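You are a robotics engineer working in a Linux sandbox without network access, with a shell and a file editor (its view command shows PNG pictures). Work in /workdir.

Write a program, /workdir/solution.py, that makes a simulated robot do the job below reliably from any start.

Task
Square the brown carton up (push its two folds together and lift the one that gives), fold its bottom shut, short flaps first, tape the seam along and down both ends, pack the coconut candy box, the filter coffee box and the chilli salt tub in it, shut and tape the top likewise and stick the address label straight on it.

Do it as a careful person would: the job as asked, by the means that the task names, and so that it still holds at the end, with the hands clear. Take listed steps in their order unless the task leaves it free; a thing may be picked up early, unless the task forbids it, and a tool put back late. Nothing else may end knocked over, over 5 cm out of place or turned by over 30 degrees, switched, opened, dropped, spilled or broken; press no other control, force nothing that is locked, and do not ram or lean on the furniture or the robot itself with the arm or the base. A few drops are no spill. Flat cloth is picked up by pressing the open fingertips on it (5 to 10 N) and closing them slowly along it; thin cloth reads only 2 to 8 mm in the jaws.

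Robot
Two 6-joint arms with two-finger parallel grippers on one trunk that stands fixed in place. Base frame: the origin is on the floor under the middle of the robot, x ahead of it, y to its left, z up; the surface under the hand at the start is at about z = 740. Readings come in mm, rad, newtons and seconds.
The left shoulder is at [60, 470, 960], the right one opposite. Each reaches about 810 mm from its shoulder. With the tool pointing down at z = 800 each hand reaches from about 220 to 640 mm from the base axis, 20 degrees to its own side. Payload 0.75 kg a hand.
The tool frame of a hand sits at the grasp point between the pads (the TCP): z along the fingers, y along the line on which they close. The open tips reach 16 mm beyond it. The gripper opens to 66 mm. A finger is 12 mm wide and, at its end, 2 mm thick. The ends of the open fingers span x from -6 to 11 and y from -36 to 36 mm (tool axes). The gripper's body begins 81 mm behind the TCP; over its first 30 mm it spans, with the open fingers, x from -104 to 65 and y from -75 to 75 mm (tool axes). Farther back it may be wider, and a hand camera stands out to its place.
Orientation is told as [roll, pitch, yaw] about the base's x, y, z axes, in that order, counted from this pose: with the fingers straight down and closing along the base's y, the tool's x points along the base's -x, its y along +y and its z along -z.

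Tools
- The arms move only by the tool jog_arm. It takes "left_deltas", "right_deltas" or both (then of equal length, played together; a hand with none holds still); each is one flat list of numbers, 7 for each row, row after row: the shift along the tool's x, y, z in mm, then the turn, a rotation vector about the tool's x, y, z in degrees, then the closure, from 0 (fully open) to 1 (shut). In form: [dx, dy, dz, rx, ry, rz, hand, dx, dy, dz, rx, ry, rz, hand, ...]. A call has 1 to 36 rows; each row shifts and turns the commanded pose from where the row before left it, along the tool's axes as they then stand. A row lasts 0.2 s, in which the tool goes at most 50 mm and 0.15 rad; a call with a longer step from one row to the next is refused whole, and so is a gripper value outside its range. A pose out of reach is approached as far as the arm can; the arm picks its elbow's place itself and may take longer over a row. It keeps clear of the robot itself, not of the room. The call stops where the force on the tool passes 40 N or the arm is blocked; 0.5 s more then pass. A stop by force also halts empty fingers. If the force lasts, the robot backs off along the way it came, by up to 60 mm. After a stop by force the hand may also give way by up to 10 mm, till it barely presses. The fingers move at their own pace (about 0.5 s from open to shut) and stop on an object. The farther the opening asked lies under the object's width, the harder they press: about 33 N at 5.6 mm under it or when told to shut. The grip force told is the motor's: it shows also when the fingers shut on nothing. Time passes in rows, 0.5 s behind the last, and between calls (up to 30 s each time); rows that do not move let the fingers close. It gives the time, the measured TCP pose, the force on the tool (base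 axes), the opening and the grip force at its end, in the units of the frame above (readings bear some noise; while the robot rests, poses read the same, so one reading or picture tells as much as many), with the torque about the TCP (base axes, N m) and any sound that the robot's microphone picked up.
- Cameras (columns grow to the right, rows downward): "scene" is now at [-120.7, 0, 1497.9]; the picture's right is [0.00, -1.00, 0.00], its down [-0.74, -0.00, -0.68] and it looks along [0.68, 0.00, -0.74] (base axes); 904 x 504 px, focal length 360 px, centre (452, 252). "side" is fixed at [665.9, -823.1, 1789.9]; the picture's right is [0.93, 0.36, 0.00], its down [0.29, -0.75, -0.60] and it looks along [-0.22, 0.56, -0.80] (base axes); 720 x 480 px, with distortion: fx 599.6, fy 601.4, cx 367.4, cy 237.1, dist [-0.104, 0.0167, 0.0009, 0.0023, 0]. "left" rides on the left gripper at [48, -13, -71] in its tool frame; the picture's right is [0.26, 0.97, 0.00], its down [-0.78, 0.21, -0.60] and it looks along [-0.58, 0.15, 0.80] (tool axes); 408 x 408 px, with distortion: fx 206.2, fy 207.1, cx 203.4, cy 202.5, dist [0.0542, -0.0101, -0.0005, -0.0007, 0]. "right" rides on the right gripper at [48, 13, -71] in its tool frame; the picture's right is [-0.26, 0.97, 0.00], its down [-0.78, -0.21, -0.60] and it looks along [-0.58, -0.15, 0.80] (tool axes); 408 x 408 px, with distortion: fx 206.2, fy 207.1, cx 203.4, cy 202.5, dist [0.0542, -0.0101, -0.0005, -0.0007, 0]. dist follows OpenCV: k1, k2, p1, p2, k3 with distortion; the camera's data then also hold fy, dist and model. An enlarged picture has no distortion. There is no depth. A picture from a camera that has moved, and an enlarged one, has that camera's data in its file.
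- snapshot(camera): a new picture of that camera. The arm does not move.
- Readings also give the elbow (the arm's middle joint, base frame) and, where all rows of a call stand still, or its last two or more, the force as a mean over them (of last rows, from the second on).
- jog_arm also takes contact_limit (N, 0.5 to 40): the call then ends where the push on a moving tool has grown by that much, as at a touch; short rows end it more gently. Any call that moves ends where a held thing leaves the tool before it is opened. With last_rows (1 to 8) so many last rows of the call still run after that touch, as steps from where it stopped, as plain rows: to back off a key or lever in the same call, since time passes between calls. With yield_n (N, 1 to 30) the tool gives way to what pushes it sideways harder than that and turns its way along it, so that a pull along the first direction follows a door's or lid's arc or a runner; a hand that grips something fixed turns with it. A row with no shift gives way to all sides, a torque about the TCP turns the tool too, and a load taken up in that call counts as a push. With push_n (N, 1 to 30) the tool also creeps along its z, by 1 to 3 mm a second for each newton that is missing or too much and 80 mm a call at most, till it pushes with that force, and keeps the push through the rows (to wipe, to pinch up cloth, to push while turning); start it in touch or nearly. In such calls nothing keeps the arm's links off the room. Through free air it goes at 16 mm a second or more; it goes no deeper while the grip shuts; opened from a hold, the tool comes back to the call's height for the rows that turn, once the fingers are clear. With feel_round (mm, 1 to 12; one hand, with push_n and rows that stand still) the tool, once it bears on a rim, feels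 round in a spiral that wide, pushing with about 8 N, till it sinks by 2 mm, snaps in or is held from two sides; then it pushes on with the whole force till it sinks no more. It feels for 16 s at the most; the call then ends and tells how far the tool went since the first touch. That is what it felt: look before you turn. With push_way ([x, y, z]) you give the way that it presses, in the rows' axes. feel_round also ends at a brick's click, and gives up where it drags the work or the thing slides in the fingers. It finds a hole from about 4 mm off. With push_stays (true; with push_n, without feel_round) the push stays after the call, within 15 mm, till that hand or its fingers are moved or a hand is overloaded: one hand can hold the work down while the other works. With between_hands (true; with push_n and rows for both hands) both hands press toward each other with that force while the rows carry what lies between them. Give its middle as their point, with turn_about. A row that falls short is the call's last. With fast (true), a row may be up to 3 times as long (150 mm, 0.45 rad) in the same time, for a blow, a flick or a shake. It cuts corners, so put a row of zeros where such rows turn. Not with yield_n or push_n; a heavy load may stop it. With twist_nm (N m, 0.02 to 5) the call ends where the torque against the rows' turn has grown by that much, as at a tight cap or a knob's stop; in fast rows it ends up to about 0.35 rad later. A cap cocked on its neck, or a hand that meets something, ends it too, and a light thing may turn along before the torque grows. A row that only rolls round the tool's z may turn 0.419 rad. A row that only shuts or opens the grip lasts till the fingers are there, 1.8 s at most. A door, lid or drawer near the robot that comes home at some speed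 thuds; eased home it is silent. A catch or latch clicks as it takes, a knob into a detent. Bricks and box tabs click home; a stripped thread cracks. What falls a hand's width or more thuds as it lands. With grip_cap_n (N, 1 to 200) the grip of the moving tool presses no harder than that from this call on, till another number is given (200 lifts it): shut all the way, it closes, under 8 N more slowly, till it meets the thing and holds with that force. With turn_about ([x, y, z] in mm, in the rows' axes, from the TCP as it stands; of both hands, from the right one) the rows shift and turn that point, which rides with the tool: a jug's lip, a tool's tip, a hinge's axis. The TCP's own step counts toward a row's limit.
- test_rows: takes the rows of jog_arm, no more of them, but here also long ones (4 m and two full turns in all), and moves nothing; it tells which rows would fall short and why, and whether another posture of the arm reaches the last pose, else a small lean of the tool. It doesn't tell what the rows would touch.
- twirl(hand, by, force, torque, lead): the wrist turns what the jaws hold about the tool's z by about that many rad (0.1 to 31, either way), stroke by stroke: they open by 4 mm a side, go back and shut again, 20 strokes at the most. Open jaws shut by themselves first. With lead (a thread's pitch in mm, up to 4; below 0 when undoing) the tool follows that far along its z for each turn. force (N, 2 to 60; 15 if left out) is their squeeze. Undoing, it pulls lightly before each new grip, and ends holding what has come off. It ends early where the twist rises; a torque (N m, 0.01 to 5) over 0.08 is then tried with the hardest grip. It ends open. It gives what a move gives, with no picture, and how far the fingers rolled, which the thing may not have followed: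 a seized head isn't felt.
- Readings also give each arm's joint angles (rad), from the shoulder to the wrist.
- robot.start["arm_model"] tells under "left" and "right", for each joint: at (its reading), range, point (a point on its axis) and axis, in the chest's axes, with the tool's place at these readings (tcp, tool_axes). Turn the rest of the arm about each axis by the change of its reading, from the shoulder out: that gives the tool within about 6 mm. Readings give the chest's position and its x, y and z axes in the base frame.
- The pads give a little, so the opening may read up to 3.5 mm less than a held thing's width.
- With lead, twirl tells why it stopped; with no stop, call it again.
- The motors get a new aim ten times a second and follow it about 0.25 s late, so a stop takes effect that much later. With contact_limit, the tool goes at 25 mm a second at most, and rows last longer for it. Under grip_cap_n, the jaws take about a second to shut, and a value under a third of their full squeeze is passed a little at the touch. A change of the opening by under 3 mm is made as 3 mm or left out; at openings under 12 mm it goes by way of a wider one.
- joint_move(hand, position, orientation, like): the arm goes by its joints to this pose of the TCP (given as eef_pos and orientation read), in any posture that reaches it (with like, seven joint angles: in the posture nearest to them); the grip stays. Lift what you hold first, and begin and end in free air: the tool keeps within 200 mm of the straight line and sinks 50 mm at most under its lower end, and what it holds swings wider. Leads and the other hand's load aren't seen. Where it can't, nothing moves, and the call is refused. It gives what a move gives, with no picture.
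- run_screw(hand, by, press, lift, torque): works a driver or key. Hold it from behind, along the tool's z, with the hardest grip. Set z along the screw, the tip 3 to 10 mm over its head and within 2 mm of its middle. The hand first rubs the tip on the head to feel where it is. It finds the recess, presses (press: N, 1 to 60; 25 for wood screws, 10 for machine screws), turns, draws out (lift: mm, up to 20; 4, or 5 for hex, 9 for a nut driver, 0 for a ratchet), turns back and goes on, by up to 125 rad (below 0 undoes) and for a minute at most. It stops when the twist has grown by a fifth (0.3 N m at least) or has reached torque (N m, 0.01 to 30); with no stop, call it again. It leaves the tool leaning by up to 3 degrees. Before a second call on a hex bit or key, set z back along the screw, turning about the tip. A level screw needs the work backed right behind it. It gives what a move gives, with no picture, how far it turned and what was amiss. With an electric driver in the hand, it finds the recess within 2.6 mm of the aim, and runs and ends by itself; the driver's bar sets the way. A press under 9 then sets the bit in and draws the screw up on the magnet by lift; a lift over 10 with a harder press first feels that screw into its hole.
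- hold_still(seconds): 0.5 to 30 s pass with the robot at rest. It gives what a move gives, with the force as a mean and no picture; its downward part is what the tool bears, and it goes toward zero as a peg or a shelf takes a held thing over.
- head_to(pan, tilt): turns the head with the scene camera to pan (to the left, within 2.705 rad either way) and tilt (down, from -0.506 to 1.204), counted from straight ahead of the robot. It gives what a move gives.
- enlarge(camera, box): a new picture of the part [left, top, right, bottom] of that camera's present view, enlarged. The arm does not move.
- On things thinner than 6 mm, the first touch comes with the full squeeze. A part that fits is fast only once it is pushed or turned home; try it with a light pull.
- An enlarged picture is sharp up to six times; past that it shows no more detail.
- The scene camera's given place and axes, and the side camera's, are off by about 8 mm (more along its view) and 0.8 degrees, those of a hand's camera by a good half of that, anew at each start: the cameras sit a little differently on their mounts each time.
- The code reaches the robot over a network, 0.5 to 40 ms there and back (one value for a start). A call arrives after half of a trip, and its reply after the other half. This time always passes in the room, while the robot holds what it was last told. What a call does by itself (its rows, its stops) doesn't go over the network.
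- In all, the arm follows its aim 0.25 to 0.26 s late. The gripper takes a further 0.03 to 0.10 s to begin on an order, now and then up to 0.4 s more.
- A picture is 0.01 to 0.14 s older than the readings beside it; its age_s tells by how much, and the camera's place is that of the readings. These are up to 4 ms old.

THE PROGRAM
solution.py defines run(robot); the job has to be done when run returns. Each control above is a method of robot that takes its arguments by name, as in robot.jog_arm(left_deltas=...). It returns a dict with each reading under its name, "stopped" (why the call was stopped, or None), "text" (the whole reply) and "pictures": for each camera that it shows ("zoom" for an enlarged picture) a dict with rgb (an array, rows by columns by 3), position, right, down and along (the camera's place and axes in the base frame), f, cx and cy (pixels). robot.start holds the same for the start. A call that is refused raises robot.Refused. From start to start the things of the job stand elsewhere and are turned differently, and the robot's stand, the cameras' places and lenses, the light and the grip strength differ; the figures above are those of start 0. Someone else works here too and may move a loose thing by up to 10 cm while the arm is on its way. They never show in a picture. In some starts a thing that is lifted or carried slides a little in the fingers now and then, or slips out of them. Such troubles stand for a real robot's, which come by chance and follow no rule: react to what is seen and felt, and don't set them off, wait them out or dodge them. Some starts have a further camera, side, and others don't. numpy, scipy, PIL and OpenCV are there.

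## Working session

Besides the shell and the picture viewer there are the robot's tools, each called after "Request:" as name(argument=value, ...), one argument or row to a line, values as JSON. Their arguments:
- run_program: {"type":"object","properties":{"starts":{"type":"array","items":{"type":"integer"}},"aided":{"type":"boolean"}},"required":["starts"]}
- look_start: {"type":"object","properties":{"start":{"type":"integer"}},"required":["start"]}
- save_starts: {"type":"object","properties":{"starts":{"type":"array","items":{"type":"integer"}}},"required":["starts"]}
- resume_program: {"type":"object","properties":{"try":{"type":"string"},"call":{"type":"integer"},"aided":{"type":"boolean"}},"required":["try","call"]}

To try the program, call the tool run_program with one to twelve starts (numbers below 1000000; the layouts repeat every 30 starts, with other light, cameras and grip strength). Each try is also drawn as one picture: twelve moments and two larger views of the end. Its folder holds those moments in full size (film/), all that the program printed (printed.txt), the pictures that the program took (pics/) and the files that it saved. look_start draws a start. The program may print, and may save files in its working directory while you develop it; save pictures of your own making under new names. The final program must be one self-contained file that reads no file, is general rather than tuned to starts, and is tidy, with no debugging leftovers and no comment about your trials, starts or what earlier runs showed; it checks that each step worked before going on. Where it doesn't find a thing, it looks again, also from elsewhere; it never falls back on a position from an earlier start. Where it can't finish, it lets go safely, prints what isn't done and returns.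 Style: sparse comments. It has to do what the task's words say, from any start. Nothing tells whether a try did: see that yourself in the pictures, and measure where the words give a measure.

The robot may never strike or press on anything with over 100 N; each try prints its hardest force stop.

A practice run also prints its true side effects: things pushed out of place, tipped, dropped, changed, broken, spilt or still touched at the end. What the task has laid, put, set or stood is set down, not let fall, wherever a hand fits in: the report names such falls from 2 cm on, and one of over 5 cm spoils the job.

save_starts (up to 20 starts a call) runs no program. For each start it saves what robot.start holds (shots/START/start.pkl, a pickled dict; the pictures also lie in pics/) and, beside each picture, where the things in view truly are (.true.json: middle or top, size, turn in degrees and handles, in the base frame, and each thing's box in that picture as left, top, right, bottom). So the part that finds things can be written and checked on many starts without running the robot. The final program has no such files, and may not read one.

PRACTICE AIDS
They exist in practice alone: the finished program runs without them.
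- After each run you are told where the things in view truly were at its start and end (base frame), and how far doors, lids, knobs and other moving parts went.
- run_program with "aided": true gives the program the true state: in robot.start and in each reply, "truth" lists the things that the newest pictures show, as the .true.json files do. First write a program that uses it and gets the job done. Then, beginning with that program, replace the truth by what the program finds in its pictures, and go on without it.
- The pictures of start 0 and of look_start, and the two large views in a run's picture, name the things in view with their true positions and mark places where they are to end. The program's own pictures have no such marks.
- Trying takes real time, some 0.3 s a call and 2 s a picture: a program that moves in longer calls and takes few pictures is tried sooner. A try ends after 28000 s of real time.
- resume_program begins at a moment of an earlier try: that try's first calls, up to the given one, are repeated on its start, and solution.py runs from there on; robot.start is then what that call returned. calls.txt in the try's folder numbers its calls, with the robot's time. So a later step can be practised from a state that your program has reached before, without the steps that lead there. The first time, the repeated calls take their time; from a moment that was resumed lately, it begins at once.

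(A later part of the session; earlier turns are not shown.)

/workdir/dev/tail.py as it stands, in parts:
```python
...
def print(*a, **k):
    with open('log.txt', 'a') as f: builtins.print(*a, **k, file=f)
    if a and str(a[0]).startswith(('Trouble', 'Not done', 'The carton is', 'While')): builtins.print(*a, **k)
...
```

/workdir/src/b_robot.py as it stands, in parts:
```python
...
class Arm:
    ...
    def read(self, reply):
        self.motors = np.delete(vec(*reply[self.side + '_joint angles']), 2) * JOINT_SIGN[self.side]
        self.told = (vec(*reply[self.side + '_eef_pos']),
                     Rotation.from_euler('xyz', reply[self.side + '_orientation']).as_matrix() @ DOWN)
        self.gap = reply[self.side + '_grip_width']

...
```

```bash
cd /workdir && cat > dev/t_tape.py <<'E'
import re,glob,sys,collections
rows=[]
for d in sorted(sum([glob.glob(f'runs/{r}_*') for r in sys.argv[1:]],[])):
    L=open(d+'/log.txt').read().split('\n'); first=True
    def tr(l):
        m=re.match(r'\w+ aim \[(\S+) (\S+) (\S+)\].* true \[(\S+) (\S+) (\S+)\] psi (\S+)',l); return m and [int(float(v)) for v in m.groups()]
    for i,l in enumerate(L):
        if l.startswith('MARK shut'): first=True
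        t=tr(l)
        if l.startswith('on') and t and t[1]<-50 and t[2]<50:
            res=[]
            for x in L[i:]:
                if x.startswith('Trouble'): break
                if re.match(r'^\[(np.float32)?\(?[0-9.]+\)?,',x) and x.count(',') in (3,16): res.append(''.join('#' if v>=.07 else '.' for v in eval(x.replace('np.float32',''))))
                if len(res)==3: break
            if len(res)==3 and first: rows.append((t[6],d[5:],t[1],tr(L[i-1])[4:6],t[5],tr(L[i+1])[5],tr(L[i+2])[5],tr(L[i-2])[3:6],res))
            first=False
c=collections.defaultdict(list)
for r in rows: c[r[0]//2*2].append(r)
for k in sorted(c): print('psi',k,len(c[k]),'aimy',min(r[2] for r in c[k]),max(r[2] for r in c[k]),*[f'z{j} {min(r[j] for r in c[k])}..{max(r[j] for r in c[k])}' for j in (4,5,6)],dict(collections.Counter(r[-1][2] for r in c[k])))
for r in rows:
    if '.' in ''.join(r[-1]): print(r)
E
python3 dev/t_tape.py 086 087 089 090 094 095 096 099 100 101
```

```text
psi 50 2 aimy -97 -94 z4 -5..-4 z5 6..17 z6 -38..-38 {'####': 1, '.###': 1}
psi 52 1 aimy -98 -98 z4 2..2 z5 14..14 z6 -36..-36 {'####': 1}
psi 54 1 aimy -102 -102 z4 10..10 z5 32..32 z6 -30..-30 {'####': 1}
psi 56 1 aimy -118 -118 z4 5..5 z5 18..18 z6 -32..-32 {'####': 1}
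psi 58 59 aimy -127 -111 z4 12..26 z5 21..49 z6 -29..-8 {'####': 59}
psi 60 23 aimy -124 -113 z4 20..30 z5 36..63 z6 -16..67 {'####': 21, '....': 1, '###.': 1}
(60, '089_start38', -124, [-146, 25], 24, 46, -14, [-11, -137, 58], ['#################', '####', '....'])
(61, '090_start80', -114, [-144, 47], 28, 63, 67, [-12, -142, 58], ['#################', '####', '###.'])
(61, '090_start80', -122, [-136, 44], 27, 49, -9, [-22, -135, 57], ['##########....###', '####', '####'])
(59, '099_start179', -127, [-131, 32], 18, 26, -17, [-10, -134, 59], ['#################', '.###', '####'])
(53, '101_start12', -98, [-153, 34], 2, 14, -36, [0, -146, 54], ['#################', '###.', '####'])
(51, '101_start12', -97, [-147, 36], -4, 6, -38, [0, -146, 60], ['.################', '###.', '.###'])
```

```bash
cd /workdir; ls; cat mk3.sh mkfinal.sh; wc -l src/*.py; cat src/g_tape.py
```

```text
dev
fitk.py
fitlag.py
fitlag2.py
keep
lay.py
mk.sh
mk2.sh
mk3.sh
mkfinal.sh
mont.py
pics
runs
shots
solution.py
src
st.py
stages.txt
stages2.txt
start0
t1.py
t10.py
t11.py
t12.py
t13.py
t2.py
t3.py
t4.py
t5.py
t6.py
t7.py
t8.py
t9.py
tab.py
v
#!/bin/bash
# dev build: ./mk3.sh [extra files]   (lines ending '# FINAL' are left out)
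cat src/[a-z]_*.py dev/tail.py "$@" | sed 's/^.*# FINAL$//' > solution.py
python3 -c "import solution"
#!/bin/bash
# final build: drops '# DEV' lines
cat src/[a-z]_*.py | grep -v '# DEV$' | sed 's/  # FINAL$//' > solution.py
python3 -c "import solution"
  157 src/a_geom.py
  284 src/b_robot.py
  405 src/c_vision.py
  164 src/d_start.py
  308 src/e_erect.py
  122 src/f_close.py
  384 src/g_tape.py
  209 src/h_pack.py
  117 src/i_label.py
   50 src/z_run.py
 2200 total


# ---------------------------------------------------------------- the tape gun

IN_LINE = frame(-X, Z)


def gun_in_hand(tilt, slip, across):
    """The gun's pose in the tool's axes."""
    R = Rx(1) @ Ry(tilt) @ IN_LINE
    return Pose(vec(across, 0, 6) + R @ (X * slip - GRIP), R)


def find_held_gun(sight, hand):
    def placed(*parts):
        return lambda *x: [hand.place(gun_in_hand(*x).place(points)) for points in parts]

    layer = placed(GUN_HANDLE, GUN_ROLL), ['card', 'red'], ['table', 'white']
    x, quality = sight.fit([layer], [(tilt, 0, -4) for tilt in range(-45, 31, 15)], (4, 6, 3), doubt=vec(90, 20, 4))
    print('held gun', x.round(1), round(quality, 2), gun_in_hand(*x).at(*ROLLER).round(1), end=' ')  # DEV
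    if quality < .7 or abs(x[1]) > 45 or sight.share(placed(GUN_ROLL)(*x), 'card') < .15:
        raise Failed('the tape gun is not seen in the hand')
    return x


def see_held_gun(job):
    """Look at the hanging gun edge-on, and make its roller the working point."""
    rig, right = job.rig, job.right
    hand = Pose(*right.now[:2])
    x = find_held_gun(rig.look(hand.at(0, 0, 100), 320), hand)
    job.gun = gun_in_hand(*x)
    right.load = job.gun.at(30, 0, 0), Z * 4.5
    print(gun_rel(job))  # DEV
    return x[0]


def see_gun(job, expected):
    if job.gun_left:
        return search(job.rig, lambda sight: find_gun(sight, expected), expected.P)
    carton = job.box.place(carton_shape(90, LONG_DOWN, STRAIGHT))
    return search(job.rig, lambda sight: find_fallen_gun(sight, carton), expected.P, 460)


def showing_gun(job, lean=0):
    P = vec(job.work[0] + 60, -500, TABLE + 290)
    return Way(P, Rz(heading(P - job.rig.wide.origin) + 90) @ Ry(-lean) @ DOWN, 0)


def on_edge(gun):
    return abs(gun.R[2, 2]) < .5


def hand_room(job, way):
    """How far the hand keeps from the carton and the robot's trunk."""
    return clearance(hand_points(way), [(job.box, vec(88, 118, 85)), TRUNK])


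def draw_gun(job, gun):
    """Press on top of the roll and draw it to the open table; if it stands on edge, across, until it falls over."""
    right, hub = job.right, gun.at(*HUB)
    top, along, sink = hub + Z * 26, unit((showing_gun(job).P - Y * 40 - hub) * vec(1, 1, 0)), 0
    if on_edge(gun):
        top, along, sink = hub + Z * 54, gun.R[:, 2] * (1 if gun.R[:, 2] @ along > .3 else -1), 17

    def path(R):
        return [Way(top + along * by + Z * up, R, 0, -Z * force) for by, up, force in (
            (0, 90, 0), (0, 20, 0), (0, 0, 0), (0, 0, 6), (45, 0, 6), (90, -sink, 3 if sink else 6), (90, 90, 0))]

    def worth(ways):
        return right.best_posture(ways)[0] > 0, min(20, *[hand_room(job, way) for way in ways])

    out, inward = heading(top - SHOULDER['right']), heading(job.box.P - top)
    ways = max((path(aimed(*lean)) for lean in ((out, 80), (out, 100), (inward, 65), (inward, 50))), key=worth)
    right.enter(ways)
    right.go(*ways[1:], step=12)
    right.park()


def lay_gun_flat(job, gun):
    """Take a leaning gun by the neck of its handle and lay it on the open table."""
    right, flat = job.right, Pose(vec(job.work[0] + 20, -490, GUN_HEIGHT), Rz(-20))

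    def at_neck(pose, gap):
        return Way(pose.at(-52, -17, -10), aimed(heading(pose.R[:, 0]), 108), gap)

    ways = [at_neck(gun, 58).backed(110), at_neck(gun, 58), at_neck(gun, 0), at_neck(flat, 0).moved(Z * 50),
            at_neck(flat, 0), at_neck(flat, 58), at_neck(flat, 58).backed(100)]
    right.enter(ways)
    for way in ways[1:]:
        right.go(way, step=12, hold=3)
        print('lay', lags(job))  # DEV
    right.park()


def find_gun_to_take(job):
    """Where the gun lies, after laying a fallen one flat and clear."""
    gun = see_gun(job, job.gun_home)
    for _ in range(4):
        room = min(hand_room(job, Way(gun.at(*GRIP) - Z * 16, aimed(heading(gun.R[:, 0]), dip), 58)) for dip in (75, 90))
        print('gun room', round(room), gun.R[2].round(1))  # DEV
        leans = .5 < gun.R[2, 2] < .95
        if job.gun_left or room > 10 and not on_edge(gun) and not leans:
            return gun
        (lay_gun_flat if leans else draw_gun)(job, gun)
        gun = see_gun(job, gun)
    raise Failed('the tape gun does not lie free')


def reaches_left_end(job):
    """Whether the gun is tilted far enough in the fingers for that."""
    ways = [rolling(job, ON_END + 12, DOWN_END, 3), rolling(job, ON_END - 10, LID + 6, 8)]
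    return job.right.best_posture([way.moved(-way.R @ job.gun.at(*ROLLER)) for way in ways])[0] > .27


def take_gun(job):
    """Lift the gun by its handle; its weight swings it down until it hangs in line with the fingers."""
    right = job.right
    right.withdraw()
    gun = find_gun_to_take(job)
    right.work_with(ZERO)

    def way(up, lean, ahead=0, gap=58, twist=1.):
        """An upturned gun is taken with the hand turned round, a far one is drawn nearer as it rises."""
        yaw, upturned, P = heading(gun.R[:, 0]), gun.R[2, 2] < 0, gun.at(*GRIP)
        out = (P - SHOULDER['right']) * vec(1, 1, 0)
        nearer = unit(out) * max(0, norm(out) - 470) * up / 250 * (not gap)
        turn = np.clip(wrap(yaw + 180 * upturned - heading(out)), -168, 168) * twist
        R = Rz(heading(out) + turn) @ Ry(lean if upturned else -lean) @ DOWN
        return Way(P + Rz(yaw) @ vec(ahead, 0, up) - nearer, R, gap)

    def path(lean):
        untwist = [way(260, 0, -20, 0, .5)] * bool(gun.R[2, 2] < 0 or abs(gun.yaw) > 80)
        return [way(110, lean), way(40, lean), way(0, lean), way(80, lean, 10, 0), way(160, lean / 2, 0, 0),
                way(250, 0, -20, 0), *untwist, showing_gun(job)]

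    slant = max((15, 0, -18), key=lambda lean: min(right.best_posture(path(lean))[0], .03))
    right.enter(path(slant))
    if job.gun_left:
        gun = see_gun(job, gun)
        if norm(gun.P - job.gun_left.P) > 15:
            job.gun_home = gun
        job.gun_left = gun
    ways = path(slant)
    right.go(*ways[:2])
    right.go(ways[2], step=15)
    right.grip(0, grip_cap_n=200)
    if not 15 < right.gap < 28:
        right.grip(58)
        raise Failed('the handle of the tape gun is not in the fingers')
    job.gun, job.gun_left = gun_in_hand(0, 0, -4), None
    right.mind('tape gun')
    right.load = Z * 60, Z * 3.5
    right.go(*ways[3:], step=20)
    lean = 17 - see_held_gun(job)
    for _ in range(3):
        right.go(showing_gun(job, lean), turn=.08, hold=2)
        right.go(showing_gun(job, 10), turn=.08, hold=1)
        if see_held_gun(job) > 9 and reaches_left_end(job):
            break
        lean += 10
    right.work_with(job.gun.at(*ROLLER))


def put_gun_back(job):
    """Stand the gun on its nose and let it down about that."""
    right, home = job.right, job.gun_home
    lean = max(heading(job.gun.R[::-2, 0]), 10) + 20
    right.work_with(ZERO)

    def way(pitch, slant, up=0):
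        P = home.at(141, -17, -29) + home.R @ Ry(pitch) @ vec(-235, 0, 29)
        return Way(P + Z * up, home.R @ Ry(-slant) @ DOWN, 0)

    right.go(way(70, lean, 70), way(70, lean, 20), turn=.1)
    right.load = Z * 60, Z * 3
    right.go(way(68, lean), way(50, 28), way(30, 20), way(15, 15), way(0, 15, -1), step=14)
    right.load = ZERO, ZERO
    print('laid', lags(job), truth_gun(job).P)  # DEV
    right.grip(50)
    job.gun = None
    right.shift(Z * 130, step=25)
    right.work_with(TIP)
    gun = search(job.rig, lambda sight: find_gun(sight, home), home.P)
    print('back', gun.P - home.P, gun.yaw - home.yaw)  # DEV
    if norm(gun.P - home.P) > 35 or abs(wrap(gun.yaw - home.yaw)) > 20:
        raise Failed('the tape gun is not back in its place')
    job.gun_left = gun


def return_gun(job):
    """Fetch the gun if it has fallen, or was not seen back in its place."""
    if not job.gun_left:
        see_box(job, LONG_DOWN)
        take_gun(job)
        put_gun_back(job)


# ---------------------------------------------------------------- taping

END = HALF_LENGTH + BOARD
ON_TOP, ON_END, DOWN_END = LID + 12.5, END + 12.5, LID - 66


def rolling(job, y, z, slant, x=0):
    """The roller at that place over the seam, with the gun slanting to the right."""
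    box = job.box
    return Way(box.at(x + (-2, 0, -8, 6, -14, 12)[job.tries % 6], y, z), box.R @ Rx(slant) @ DOWN @ IN_LINE @ job.gun.R.T, 0)


def hover(job, *stations):
    job.right.go(*[rolling(job, *station) for station in stations], turn=.1)


def stroke(job, push, *stations):
    """Set the roller on at the first station with just that force, and roll it through the others."""
    rig, left, right = job.rig, job.left, job.right
    push, ways = job.box.R @ push, [rolling(job, *station) for station in stations]
    hold = left.goal
    braced = hold.pushing(hold.F - push * vec(.7, .7, 0))
    trace(job, 'hover')  # DEV
    right.go(ways[0].moved(-14 * unit(push)), step=12)
    rig.both((braced, right.goal.pushing(push)), step=5)
    rig.settle(right)
    trace(job, 'on')  # DEV
    miss = right.goal.P - ways[0].P
    for way in ways[1:]:
        rig.both((braced, way.moved(miss).pushing(push)), step=10, turn=.08)
        trace(job, 'at')  # DEV
    rig.both((hold, ways[-1].moved(-10 * unit(push))), step=12)


def bare_spots(sight, box, spots):
    """Those of the spots (y, z) on the seam's line that look no different from the card beside them."""
    def tint(y, z, xs):
        return sight.tint(box.place(cuboid(xs, (y,), (z,))))

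    print([round(norm(tint(*spot, range(-9, 10, 2)) - tint(*spot, [*range(-62, -40, 2), *range(42, 64, 2)])), 2) for spot in spots])  # DEV
    return [spot for spot in spots
            if norm(tint(*spot, range(-9, 10, 2)) - tint(*spot, [*range(-62, -40, 2), *range(42, 64, 2)])) < .07]


def seam_is_bare(job):
    return len(bare_spots(job.rig.look(job.box.at(0, 0, LID), 260), job.box, [(y, LID) for y in range(-45, 20, 10)])) > 3


def tack(job):
    """A first piece of tape keeps the long flaps down."""
    hover(job, (-240, ON_TOP + 10, 30), (-130, ON_TOP + 40, 40), (0, ON_TOP + 18, 40, 3))
    stroke(job, -Z * 8, (0, ON_TOP, 40, 3), (-70, ON_TOP, 40, 3))
    hover(job, (-220, ON_TOP + 50, 40))
    if seam_is_bare(job):
        raise Failed('the tape has not taken')


def holding(box, x, height=0):
    return Way(box.at(x, 50, LID + height), box.R @ aimed(-42, 35), 0)


def hold_down(job, x):
    """The left fingertips press on the top, x from the seam."""
    left, box = job.left, job.box
    left.go(Way(left.goal.P), Way(left.goal.P + Z * 10), holding(box, x, 20), step=20)
    left.go(holding(box, x, 4), holding(box, x, 4).pushing(-Z * 20), step=10)
    job.rig.settle(left)


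def run_tape(job):
    """Up the left end, along the seam and down the right end, where the blade cuts."""
    left, box = job.left, job.box
    left.withdraw()
    left.enter([holding(box, -54, 30).backed(60), holding(box, -54), holding(box, 0)])
    unmoved(job, SHUT)
    hold_down(job, -54)
    hover(job, (-110, ON_TOP + 45, 38), (ON_END + 22, ON_TOP + 25, 25), (ON_END + 18, LID - 20, 12), (ON_END + 12, DOWN_END, 3))
    stroke(job, -Y * 6, (ON_END - 10, DOWN_END, 3), (ON_END - 10, LID + 6, 8))
    hover(job, (ON_END + 5, ON_TOP + 20, 15), (60, ON_TOP + 18, 25, 2))
    stroke(job, -Z * 8, (60, ON_TOP, 25, 2), (95, ON_TOP, 25, 2), (-END - 25, ON_TOP, 30, 7))
    hover(job, (-ON_END - 40, ON_TOP + 5, 45), (-ON_END - 25, LID - 20, 64))
    hold_down(job, 0)
    stroke(job, Y * 7, *[(-ON_END - 4, LID - depth, slant) for depth, slant in ((20, 64), (5, 64), (56, 64), (56, 42))])
    hover(job, (-ON_END - 120, DOWN_END + 30, 30))
    trace(job, 'off')  # DEV
    left.withdraw()


def clear_gun(job):
    """From wherever the roller is, take the gun up and to the right of the carton."""
    right, box = job.right, job.box
    _, y, z = (right.now.P - box.P) @ box.R
    if right.point[2] > 100 and y > -ON_END - 60:
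        aside = 20 * np.sign(y) * (z < LID + 8)
        right.go(right.now.moved(box.R @ vec(0, aside, 10)), rolling(job, y + aside, ON_TOP + 40, 25 if y > 0 else 40),
                 rolling(job, -220, ON_TOP + 50, 40), step=20)


def check_tape(job):
    rig, box = job.rig, job.box
    views = at_ends(Pose(box.at(0, 0, LID + 10), box.R), END + 80, 32, 0, OPEN)
    rig.enter([raised(views, 40), views])
    rig.both(views)
    box = see_box(job, SHUT)
    bare = bare_spots(rig.look(box.at(0, 0, LID), 260), box, [(y, LID) for y in range(-104, 105, 13)])
    for arm in rig.arms:
        bare += bare_spots(arm.look(), box, [(END * arm.outward[1], LID - depth) for depth in (12, 23, 34, 45)])
    return bare


def tape(job):
    return_gun(job)
    if not job.taped:
        hold_flaps(job)
        see_box(job, SHUT)
        take_gun(job)
        if seam_is_bare(job):
            tack(job)
        run_tape(job)
        job.taped = True
        put_gun_back(job)
    bare, job.taped = check_tape(job), False
    if bare:
        raise Failed('the tape does not cover the seam and both ends')


# ---------------------------------------------------------------- turning the carton upright

BALANCE, ROLLING = 10, INVERTED + 45


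def turning(job, start, u, z, dip, reach=112):
    """Both hands at that part of the half turn from the start to the work place."""
    P = start.P + (job.work - start.P) * u
    return at_ends(Pose(vec(*P[:2], z), Rz(start.yaw * (1 - u))), reach, dip, 180 - 180 * u)


def half_turn(job, start):
    """From over the inverted carton's end walls to over the work place."""
    low = INVERTED - BALANCE
    stages = [(0, ROLLING, -20, 190), (0, low + 10, -20, 150), (0, low, -20, 130), (0, low, -20), (0, low + 30, -8)]
    stages += [(u, ROLLING, 14 * u - 7) for u in np.linspace(0, 1, 13)[1:-1]] + [(1, INVERTED, 7)]
    return [turning(job, start, *stage) for stage in stages]


def clear_of_feeder(job):
    """Where the carton is, after sliding it if the left hand's camera would pass too near the label feeder."""
    def rooms(start):
        return [clearance(np.vstack([hand_points(way) for way in ways]), obstacles(job, carton=False))
                for ways in zip(*half_turn(job, start))]

    def worth(start):
        left, right = rooms(start)
        return min(left, 22) + min(right, 4) - norm(start.P - job.work) / 8 - abs(start.yaw) / 4

    box = centred(job, SHUT)
    print('turn rooms', np.round(rooms(box)))  # DEV
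    if rooms(box)[0] > 10:
        return box
    best = max((Pose(job.work + vec(x, y, 0), Rz(yaw)) for x in (0, -15) for y in (0, -15, -30) for yaw in (0, 4, 8)), key=worth)
    print('better', best.P, best.yaw, np.round(rooms(best)))  # DEV
    return slide(job, SHUT, best.P, best.yaw) if rooms(best)[0] > rooms(box)[0] + 4 else box


def turn_over(job):
    """Squeeze the end walls at the carton's balance and roll it upright."""
    rig, start = job.rig, clear_of_feeder(job)
    path = half_turn(job, start)

    def landing(up, dip=30, reach=112):
        return turning(job, start, 1, UPRIGHT + BALANCE + up, dip, reach)

    rig.enter(path + [landing(0), landing(70, 30, 190)])
    unmoved(job, SHUT)
    rig.both(*path[1:3])
    rig.both(path[3], squeezing(path[3], 16), step=10, hold=1)
    print('squeeze', lags(job), truth_box(job))  # DEV
    rig.both(squeezing(path[4], 16), step=10)
    print('lifted', lags(job), truth_box(job))  # DEV
    rig.both(*[squeezing(pair, 16) for pair in path[5:]], step=20, turn=.1)
    print('rolled', lags(job), truth_box(job))  # DEV
    rig.both(*[squeezing(landing(up, dip), 16) for up, dip in ((32, 13), (12, 23), (-4, 30))], step=12, hold=1)
    print('down', lags(job), truth_box(job))  # DEV
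    rig.both(landing(-2), landing(2, 30, 125), step=8)
    rig.both(landing(70, 30, 190))
    job.box, job.folded = Pose(vec(*job.work[:2], UPRIGHT), np.eye(3)), False
    see_box(job, STRAIGHT)
```

```bash
cd /workdir; cat dev/t_tape.py; python3 dev/t_tape.py 099 100 101 2>&1 | tail -50; cat src/b_robot.py; cat src/z_run.py dev/tail.py
```

```text
import re,glob,sys,collections
rows=[]
for d in sorted(sum([glob.glob(f'runs/{r}_*') for r in sys.argv[1:]],[])):
    L=open(d+'/log.txt').read().split('\n'); first=True
    def tr(l):
        m=re.match(r'\w+ aim \[(\S+) (\S+) (\S+)\].* true \[(\S+) (\S+) (\S+)\] psi (\S+)',l); return m and [int(float(v)) for v in m.groups()]
    for i,l in enumerate(L):
        if l.startswith('MARK shut'): first=True
        t=tr(l)
        if l.startswith('on') and t and t[1]<-50 and t[2]<50:
            res=[]
            for x in L[i:]:
                if x.startswith('Trouble'): break
                if re.match(r'^\[(np.float32)?\(?[0-9.]+\)?,',x) and x.count(',') in (3,16): res.append(''.join('#' if v>=.07 else '.' for v in eval(x.replace('np.float32',''))))
                if len(res)==3: break
            if len(res)==3 and first: rows.append((t[6],d[5:],t[1],tr(L[i-1])[4:6],t[5],tr(L[i+1])[5],tr(L[i+2])[5],tr(L[i-2])[3:6],res))
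            first=False
c=collections.defaultdict(list)
for r in rows: c[r[0]//2*2].append(r)
for k in sorted(c): print('psi',k,len(c[k]),'aimy',min(r[2] for r in c[k]),max(r[2] for r in c[k]),*[f'z{j} {min(r[j] for r in c[k])}..{max(r[j] for r in c[k])}' for j in (4,5,6)],dict(collections.Counter(r[-1][2] for r in c[k])))
for r in rows:
    if '.' in ''.join(r[-1]): print(r)
psi 50 1 aimy -97 -97 z4 -4..-4 z5 6..6 z6 -38..-38 {'.###': 1}
psi 52 1 aimy -98 -98 z4 2..2 z5 14..14 z6 -36..-36 {'####': 1}
psi 58 11 aimy -127 -111 z4 18..25 z5 26..37 z6 -18..-8 {'####': 11}
psi 60 3 aimy -117 -114 z4 23..29 z5 36..42 z6 -14..-7 {'####': 3}
(59, '099_start179', -127, [-131, 32], 18, 26, -17, [-10, -134, 59], ['#################', '.###', '####'])
(53, '101_start12', -98, [-153, 34], 2, 14, -36, [0, -146, 54], ['#################', '###.', '####'])
(51, '101_start12', -97, [-147, 36], -4, 6, -38, [0, -146, 60], ['.################', '###.', '.###'])


# ---------------------------------------------------------------- motion

class Way(namedtuple('Way', 'P R gap F', defaults=(None, None, None, ZERO))):
    """A waypoint: place of the working point, tool axes, opening and force to exert."""

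    def moved(self, shift):
        return self._replace(P=self.P + shift)

    def backed(self, by):
        return self.moved(-by * self.R[:, 2])

    def pushing(self, force):
        return self._replace(F=force)

    def opened(self, gap):
        return self._replace(gap=gap)

    def after(self, last):
        return Way(*(old if new is None else new for new, old in zip(self, last)))

    def towards(self, end, rows):
        turn = rotvec(self.R.T @ end.R)
        return [Way(self.P + (end.P - self.P) * u, self.R @ rot(turn * u), end.gap, self.F + (end.F - self.F) * u)
                for u in np.arange(1, rows + 1) / rows]


def raised(ways, by):
    return [way.moved(Z * by) for way in ways]


class Arm:
    """One arm, in calibrated coordinates: `zero` is what its joint readings lack, `mount` what its base's place lacks."""

    def __init__(self, rig, side, reply):
        self.rig, self.side = rig, side
        self.outward = Y if side == 'left' else -Y
        self.zero, self.mount, self.sense = np.zeros(6), ZERO, np.zeros(6)
        self.point, self.load = TIP, (ZERO, ZERO)
        self.goal, self.held = Way(gap=OPEN), None
        self.table_colour = find_table_colour(reply['pictures'][side]['rgb'])
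        self.read(reply)
        self.resync()

    def read(self, reply):
        self.motors = np.delete(vec(*reply[self.side + '_joint angles']), 2) * JOINT_SIGN[self.side]
        self.told = (vec(*reply[self.side + '_eef_pos']),
                     Rotation.from_euler('xyz', reply[self.side + '_orientation']).as_matrix() @ DOWN)
        self.gap = reply[self.side + '_grip_width']

    def way_at(self, q):
        p, R = chain(self.side, q)[:2]
        return Way(p + self.mount + R @ self.point, R, self.goal.gap)

    def tcp(self, way):
        return way.P - way.R @ self.point - self.mount, way.R

    @property
    def now(self):
        return self.way_at(self.motors + self.zero)

    def resync(self):
        self.sent, self.plan, self.goal = self.told, self.motors + self.zero, self.now

    def work_with(self, point):
        self.goal = self.goal.moved(self.goal.R @ (point - self.point))
        self.point = point

    def rows_to(self, start, end, step, turn):
        shift = max(norm(end.P - start.P), norm(end.P - start.P - (end.R - start.R) @ self.point))
        angle, force = norm(rotvec(start.R.T @ end.R)), norm(end.F - start.F)
        return max(1, math.ceil(max(shift / step, angle / turn, force / min(4, .4 * step))))

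    def room(self, q, ways):
        """The least room (rad) that the joints keep on the way from q through the waypoints."""
        least, last = 1, self.way_at(q)
        for way in ways:
            way = way.after(last)
            for w in last.towards(way, self.rows_to(last, way, 20, .07)):
                following = nearest_posture(self.side, *self.tcp(w), q)
                if following is None:
                    return -9
                least = min(least, (following - LOW).min(), (HIGH - following).min(), .7 - np.abs(following - q).max())
                q = following
            last = way
        return least

    def best_posture(self, ways):
        options = [(self.room(q, ways), q) for q in postures(self.side, *self.tcp(ways[0]))]
        return max(options, key=lambda o: min(o[0], .3) + .02 * (o[1][4] > 0), default=(-9, None))

    def joints(self, way, q):
        q = nearest_posture(self.side, *self.tcp(way), q)
        if q is None or (q < LOW - .03).any() or (q > HIGH).any():
            raise Failed(f'the {self.side} arm cannot reach {way.P.round()}')
        return q

    def row(self, way):
        """The next jog row; its aim leads the waypoint by what the soft joints will yield."""
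        q = self.joints(way, self.plan)
        self.sense = np.clip(self.sense + (q - self.plan) / .01, -1, 1)
        self.plan, self.goal = q, way
        effort = torques(self.side, q, self.point, way.F) + torques(self.side, q, *self.load)
        p, R = chain(self.side, q - self.zero - lag(self.side, q, self.sense) + effort / STIFFNESS)[:2]
        p0, R0 = self.sent
        shift, turn = R0.T @ (p - p0), rotvec(R0.T @ R)
        shift, turn = shift / max(1, norm(shift) / 49.5), turn / max(1, norm(turn) / .148)
        self.sent = p0 + R0 @ shift, R0 @ rot(turn)
        return [float(v) for v in (*shift, *turn / DEG, 1 - way.gap / OPEN)]

    def look(self):
        """A picture of the hand's camera, placed by the calibrated joints."""
        picture = self.rig.call('enlarge', camera=self.side, box=[0, 0, 408, 408])['pictures']['zoom']
        sight = Sight(picture, np.zeros(6), self.table_colour)
        (p, R), now = self.told, self.now
        turn = now.R @ R.T
        sight.origin, sight.axes = now.P - now.R @ self.point + turn @ (sight.origin - p), sight.axes @ turn.T
        return sight

    def go(self, *ways, **options):
        self.rig.play({self: ways}, **options)

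    def shift(self, by, **options):
        self.go(Way(self.goal.P + by), **options)

    def grip(self, gap, **options):
        self.held = None
        self.go(self.goal.opened(gap), hold=3, **options)

    def mind(self, name):
        """From now on, notice if the fingers close further."""
        self.held = name, self.gap - 8

    def check_hold(self):
        if self.held and self.gap < self.held[1]:
            (name, _), self.held = self.held, None
            raise Failed(f'the {name} has slipped out of the fingers')

    def jump(self, q, splits=2):
        """Go to a posture by the joints, in halves if the whole move is refused."""
        p, R = chain(self.side, q - self.zero)[:2]
        try:
            reply = self.rig.call('joint_move', hand=self.side, position=p.tolist(),
                                  orientation=Rotation.from_matrix(R @ DOWN).as_euler('xyz').tolist(),
                                  like=np.insert((q - self.zero) * JOINT_SIGN[self.side], 2, 0).tolist())
        except Failed:
            print('refused', self.side, self.plan, q, splits)  # DEV
            if not splits:
                raise
            self.jump((self.plan + q) / 2, splits - 1)
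            return self.jump(q, splits - 1)
        if reply['stopped']:
            self.resync()
            raise Failed(f'the {self.side} arm was stopped: {reply["stopped"]}')
        self.sense = np.clip(self.sense + (q - self.plan) / .01, -1, 1)
        self.sent, self.plan, self.goal = (p, R), q, self.way_at(q)

    @property
    def parked(self):
        return np.abs(self.plan[:3] - PARKED).max() < .05

    def withdraw(self):
        """Stop pressing, draw the empty hand back and up, and park it."""
        self.load = ZERO, ZERO
        self.work_with(TIP)
        if self.parked:
            return
        here = self.now
        for back, up in ((30, 110), (60, 50), (80, 0), (0, 40)):
            way = here.backed(back).moved(Z * up)
            if self.room(self.plan, [here, way]) > 0:
                self.go(here, way, step=20)
                break
        else:
            self.rig.call('jog_arm', **{self.side + '_deltas': [0, 0, -20, 0, 0, 0, 1 - here.gap / OPEN] * 4})
            self.resync()
        self.park()

    def park(self):
        if not self.parked:
            self.jump(np.r_[PARKED, self.plan[3:]])

    def enter(self, ways):
        """Come from the parking place to the first waypoint, in a posture that can follow the others."""
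        room, q = self.best_posture(ways)
        if room < 0:
            raise Failed(f'the {self.side} arm has no way through {[w.P.round().tolist() for w in ways]}')
        self.park()
        self.jump(np.r_[PARKED, q[3:]])
        self.jump(q)
        self.go(ways[0])


class Rig:
    """Both arms and the cameras."""

    def __init__(self, robot):
        self.robot = robot
        self.left, self.right = self.arms = [Arm(self, side, robot.start) for side in ('left', 'right')]
        self.camera_error = np.zeros(6)
        self.wide = self.table_colour = None

    def call(self, tool, **arguments):
        try:
            reply = getattr(self.robot, tool)(**arguments)
        except self.robot.Refused as refusal:
            raise Failed(f'{tool} was refused: {refusal}') from None
        if 'left_eef_pos' in reply:
            for arm in self.arms:
                arm.read(reply)
        return reply

    def wait(self, seconds):
        self.call('hold_still', seconds=seconds)

    def play(self, paths, step=34, turn=.12, hold=0, **options):
        """Move the arms through equally many waypoints each, at most `step` and `turn` a row."""
        arms, rows = list(paths), []
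        last, qs = [arm.goal for arm in arms], [arm.plan for arm in arms]
        for ends in zip(*paths.values()):
            ends = [way.after(old) for way, old in zip(ends, last)]
            count = max(arm.rows_to(old, way, step, turn) for arm, old, way in zip(arms, last, ends))
            for ways in zip(*[old.towards(way, count) for old, way in zip(last, ends)]):
                following = [arm.joints(way, q) for arm, way, q in zip(arms, ways, qs)]
                parts = 1 + int(np.abs(np.subtract(following, qs)).max() / .22)
                rows += zip(*[old.towards(way, parts) for old, way in zip(last, ways)])
                last, qs = ways, following
        rows += [rows[-1]] * hold
        for _ in range(4 + len(rows) // 36):
            reply = self.call('jog_arm', **options, **{
                arm.side + '_deltas': [v for ways in rows[:36] for v in arm.row(ways[i])] for i, arm in enumerate(arms)})
            stop = reply['stopped'] or 'as far as the arm can' in reply['text'] and 'a pose is out of reach'
            lost = stop and 'left the tool' in stop
            if lost and any(arm.held for arm in arms):
                self.wait(1)
            for arm in arms * bool(stop):
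                arm.resync()
            for arm in arms:
                arm.check_hold()
            done = lost and re.search(r'row (\d+)', stop)
            if stop and not done:
                break
            rows = rows[min(int(done.group(1)), len(rows) - 1) if stop else 36:]
            if not rows:
                return
        raise Failed(stop)

    def settle(self, *arms):
        """Let the pressing hands go on until they bear on something with just their force."""
        for _ in range(8):
            misses = [unit(arm.goal.F) * ((arm.now.P - arm.goal.P) @ unit(arm.goal.F)) for arm in arms]
            if max(map(norm, misses)) < 1.5:
                break
            self.play({arm: [arm.goal.moved(miss)] for arm, miss in zip(arms, misses)})

    def both(self, *pairs, **options):
        self.play(dict(zip(self.arms, zip(*pairs))), **options)

    def enter(self, pairs):
        for arm, ways in zip(self.arms, zip(*pairs)):
            arm.enter(ways)

    def park(self):
        for arm in self.arms:
            arm.park()

    def withdraw(self):
        for arm in self.arms:
            arm.withdraw()

    def face(self, pan, tilt):
        self.call('head_to', pan=pan, tilt=tilt)
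        self.wide = Sight(self.call('snapshot', camera='scene')['pictures']['scene'], self.camera_error)

    def look(self, P, height):
        """An enlarged scene picture about a place, `height` mm high there."""
        wide = self.wide
        rows, columns = wide.rgb.shape[:2]
        half = vec(columns / rows, 1) * height * wide.scale(P) / 2
        u = wide.project(P)
        box = np.r_[np.maximum(u - half, 0), np.minimum(u + half, (columns, rows))]
        picture = self.call('enlarge', camera='scene', box=[int(v) for v in box])['pictures']['zoom']
        return Sight(picture, self.camera_error, self.table_colour)


# ---------------------------------------------------------------- the job

STEPS = [('finding the things', survey, 2), ('squaring the carton up', square_up, 5), ('standing it bottom up', stand, 3),
         ('folding the bottom shut', shut, 4), ('taping the bottom', tape, 8), ('turning the carton upright', turn_over, 3),
         ('packing the goods', pack, 8), ('folding the top shut', shut, 4), ('taping the top', tape, 8),
         ('sticking the label on', stick_label, 4)]


def let_go(job):
    """Put the tape gun down if it is in the hand, and park both arms."""
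    for _ in range(3):
        try:
            job.right.check_hold()
            if job.gun and job.right.held:
                clear_gun(job)
                put_gun_back(job)
            job.gun = None
            return job.rig.withdraw()
        except TROUBLES as failure:
            print('While letting go:', failure)
    with suppress(*TROUBLES):
        job.rig.park()


def attempt(job, name, step, tries):
    tries = min(tries, TRIES)  # DEV
    for job.tries in range(tries):
        try:
            step(job)
            return True
        except TROUBLES as failure:
            print(f'Trouble {name}: {failure}.')
            trouble(job, failure)  # DEV
            let_go(job)
    return False


def run(robot):
    job = Job(Rig(robot))
    begin(job)  # DEV
    for done, step in enumerate(STEPS):
        if done < job.done: continue  # DEV
        if done >= LAST: return  # DEV
        if not attempt(job, *step):
            print('Not done:', ', '.join(name for name, _, _ in STEPS[done:]) + '.')
            return
        job.done = done + 1; mark(job, step[1].__name__)  # DEV
    print('The carton is packed, taped and labelled.')


# ================================================================ DEV
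import pickle, glob, time, traceback
from PIL import Image
np.set_printoptions(linewidth=200, formatter={'float': lambda v: f'{v:.4g}' if abs(v) > .005 else '0'})
TRUTH = {}
LAST = 99
TRIES = 5
_call = Rig.call
def _counted(self, tool, **k):
    self.n = getattr(self, 'n', 0) + 1
    r = _call(self, tool, **k)
    self.t = r.get('time', getattr(self, 't', 0))
    for t in r.get('truth') or []: TRUTH[t['name'].replace('brown carton ', '')] = t
    if r.get('stopped'): print('STOP', self.n, r['stopped'][:130])
    if 'as far as the arm can' in r.get('text', ''): print('SHORT', self.n, r['text'].split('as far as the arm can')[1][:100])
    for l in r.get('text', '').split('\n'):
        if 'heard' in l.lower(): self.heard = getattr(self, 'heard', []) + [l[7:70]]
    for h in SHOULDER:
        if h + '_wrist_force' in r: getattr(self, h).F = vec(*r[h + '_wrist_force'])
    return r
Rig.call = _counted
def truth(job):
    if 'truth' in job.rig.robot.start: job.rig.call('snapshot', camera='scene')
    return TRUTH
def truth_lying(job):
    T = truth(job)
    if 'brown carton' not in T: return ''
    c = T['brown carton']; return f"| true {c['centre']} {c['yaw'] + 90} tilt {c['tilt']} wall {T['left wall']['now']}"
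def truth_box(job):
    T = truth(job)
    if not {'brown carton', 'left wall', 'right wall'} <= set(T): return ''
    c = T['brown carton']; P = (vec(*T['left wall']['centre']) + vec(*T['right wall']['centre'])) / 2
    f = lambda e: [round(T.get(f'{n} {e} flap', {'now': -99})['now']) for n in ('back', 'left', 'front', 'right')]
    return f"| true {P.round()} {wrap(c['yaw'] + 90, 180)} tilt {c['tilt']} wall {T['left wall']['now']} bot {f('bottom')} top {f('top')}"
def lags(job):
    h = getattr(job.rig, 'heard', []); job.rig.heard = []
    return ' '.join(f"{a.side[0]} {(a.now.P - a.goal.P).round()} F{a.F.round()} w{a.gap:.0f}" for a in job.rig.arms) + (f' {h}' if h else '')
def compare(job):
    T = truth(job); out = []
    for n, p in [(g.name, p) for g, p in job.goods.items()] + [('red tape gun', job.gun_home), ('address label', job.label)]:
        if n in T: out.append(f"{n.split()[1]} {(p.P - T[n]['centre'])[:2].round(1)} {wrap(heading(p.R[:, 0]) - T[n]['yaw'], 90):.1f}")
    print('errors', *out, 'work', job.work)
def shot(job, name, P=None, size=420, side=True):
    P = vec(380, -220, 840) if P is None else P
    Image.fromarray(job.rig.look(P, size).rgb).save(name + 'c.png')
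    c = SIDE.get('c')
    if c and side:
        s = Sight(dict(c, rgb=None), np.zeros(6)); u = s.project(P); h = vec(1.5, 1) * size * s.scale(P) / 2
        box = np.r_[np.maximum(u - h, 0), np.minimum(u + h, (720, 480))]
        Image.fromarray(job.rig.call('enlarge', camera='side', box=[int(v) for v in box])['pictures']['zoom']['rgb']).save(name + 'i.png')
SIDE = {}
def plain(v):
    if isinstance(v, Pose): return ('@pose', v.P, v.R)
    if isinstance(v, Way): return ('@way', *v)
    if isinstance(v, Good): return ('@good', *v)
    if isinstance(v, Sight): return ('@sight', dict(v.picture, rgb=v.rgb[..., :0]))
    if isinstance(v, list): return [plain(x) for x in v]
    if isinstance(v, dict): return {plain(k): plain(x) for k, x in v.items()}
    return v
def unplain(v):
    if isinstance(v, tuple) and v and isinstance(v[0], str):
        if v[0] == '@pose': return Pose(*v[1:])
        if v[0] == '@way': return Way(*v[1:])
        if v[0] == '@good': return Good(*v[1:])
        if v[0] == '@sight': return Sight(v[1], np.zeros(6))
    if isinstance(v, list): return [unplain(x) for x in v]
    if isinstance(v, dict): return {unplain(k): unplain(x) for k, x in v.items()}
    return v
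def objs(job): return job, job.rig, job.left, job.right
def mark(job, name):
    job.rig.wait(.5)
    st = [plain({k: v for k, v in o.__dict__.items() if k not in ('rig', 'robot', 'left', 'right', 'arms')}) for o in objs(job)]
    with open('state2.pkl', 'ab') as f: pickle.dump((job.rig.t, np.r_[job.left.motors, job.right.motors], st, TRUTH, SIDE), f)
    print('MARK', name, job.rig.n, 't', round(job.rig.t))
def restore(job):
    import os
    t = job.rig.robot.start['time']; key = np.r_[job.left.motors, job.right.motors]; found = []
    for fn in sorted(glob.glob('../*_' + os.getcwd().split('_')[-1] + '/state2.pkl'), reverse=True)[:12]:
        with open(fn, 'rb') as f:
            while True:
                try: t1, k1, st, T, S = pickle.load(f)
                except EOFError: break
                found.append((abs(t1 - t) / (300 + t * 2) + np.abs(k1 - key).max(), fn, t1, st, T, S))
    d, fn, t1, st, T, S = min(found, key=lambda o: o[0])
    print('RESTORED', fn, round(d, 3), t1, t)
    if d > .12: raise SystemExit('NOT RESTORED')
    for o, d in zip(objs(job), st): o.__dict__.update({k: v for k, v in unplain(d).items() if k not in ('motors', 'told', 'gap', 'n')})
    job.packed = job.packed or []; TRUTH.update(T); SIDE.update(S); job.rig.wide.correct(job.rig.camera_error)
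    job.rig.n = [s['n'] for s in st if 'n' in s][0]
def begin(job):
    robot = job.rig.robot; job.done = 0
    if robot.start['time'] > 0: restore(job)
    elif 'side' in robot.start['pictures']: SIDE['c'] = dict(robot.start['pictures']['side'], rgb=None)
def trouble(job, e):
    print('  FAILED call', job.rig.n, 't', round(job.rig.t), lags(job), truth_box(job), [f'{l.name}:{l.lineno}' for l in traceback.extract_tb(e.__traceback__)[2:5]]); shot(job, f'fail{job.rig.n}')
import builtins
def print(*a, **k):
    with open('log.txt', 'a') as f: builtins.print(*a, **k, file=f)
    if a and str(a[0]).startswith(('Trouble', 'Not done', 'The carton is', 'While')): builtins.print(*a, **k)
IN_LINE_ = frame(-X, Z)
def truth_gun(job):
    T = truth(job)
    if 'red tape gun' not in T: return None
    g = T['red tape gun']; C = vec(*g['centre']); H = vec(*g['handles'][0]); R1 = job.right.now.R @ IN_LINE_ if C[2] > 800 else Rz(g['yaw'])
    def res(w):
        R = rot(w) @ R1; hx = math.hypot(R[0, 0], R[1, 0])
        return np.r_[(R @ vec(-93.2, -17, 0) - (H - C)) / .5, (math.acos(np.clip(R[2, 2], -1, 1)) / DEG - g['tilt']) / .4, hx * wrap(heading(R[:, 0]) - g['yaw']) / .4, w / .3]
    return Pose(C, rot(least_squares(res, np.ones(3) * .01).x) @ R1)
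def gun_rel(job):
    G = truth_gun(job)
    if G is None: return ''
    w = job.right.now; p = w.P - w.R @ job.right.point
    return f'| true roller in tool {(w.R.T @ (G.at(140, -50, 0) - p)).round(1)} turn {(rotvec(w.R.T @ G.R @ IN_LINE_.T) / DEG).round(1)}'
def roller(job):
    G = truth_gun(job); T = TRUTH
    if G is None: return lags(job)
    c = T['brown carton']; R = Rz(wrap(c['yaw'] + 90, 180)); P = (vec(*T['left wall']['centre']) + vec(*T['right wall']['centre'])) / 2
    h = getattr(job.rig, 'heard', []); job.rig.heard = []; M = R.T @ G.R
    return f"{(R.T @ (G.at(140, -50, 0) - P)).round()} psi {math.atan2(M[1, 0], -M[2, 0]) / DEG:.0f} tilt {M[0, 0] / DEG:.0f} F{job.right.F.round()} box {(P - job.box.P).round()} {h or ''}"
def truth_good(job, good, pose):
    T = truth(job)
    if good.name not in T: return ''
    g = T[good.name]
    return f"| good {(pose.R.T @ (vec(*g['centre']) - pose.P)).round()} yaw {wrap(g['yaw'] - pose.yaw, 180):.0f} tilt {g.get('tilt')}"
def truth_label(job, pose):
    g = truth(job).get('address label')
    return g and f"| label {(pose.R.T @ (vec(*g['centre']) - pose.P)).round()} yaw {wrap(g['yaw'] + 90 - pose.yaw, 180):.0f} tilt {g.get('tilt')}"
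_arm_init = Arm.__init__
def _init(self, rig, side, reply):
    _arm_init(self, rig, side, reply if side in reply['pictures'] else dict(reply, pictures={side: {'rgb': np.random.randint(0, 255, (9, 9, 3))}}))
Arm.__init__ = _init
def trace(job, what):
    r = job.right; b = job.box
    print(what, 'aim', ((r.goal.P - b.P) @ b.R).round(), 'lag', ((r.now.P - r.goal.P) @ b.R).round(), f'w{r.gap:.0f}', 'true', roller(job))
```

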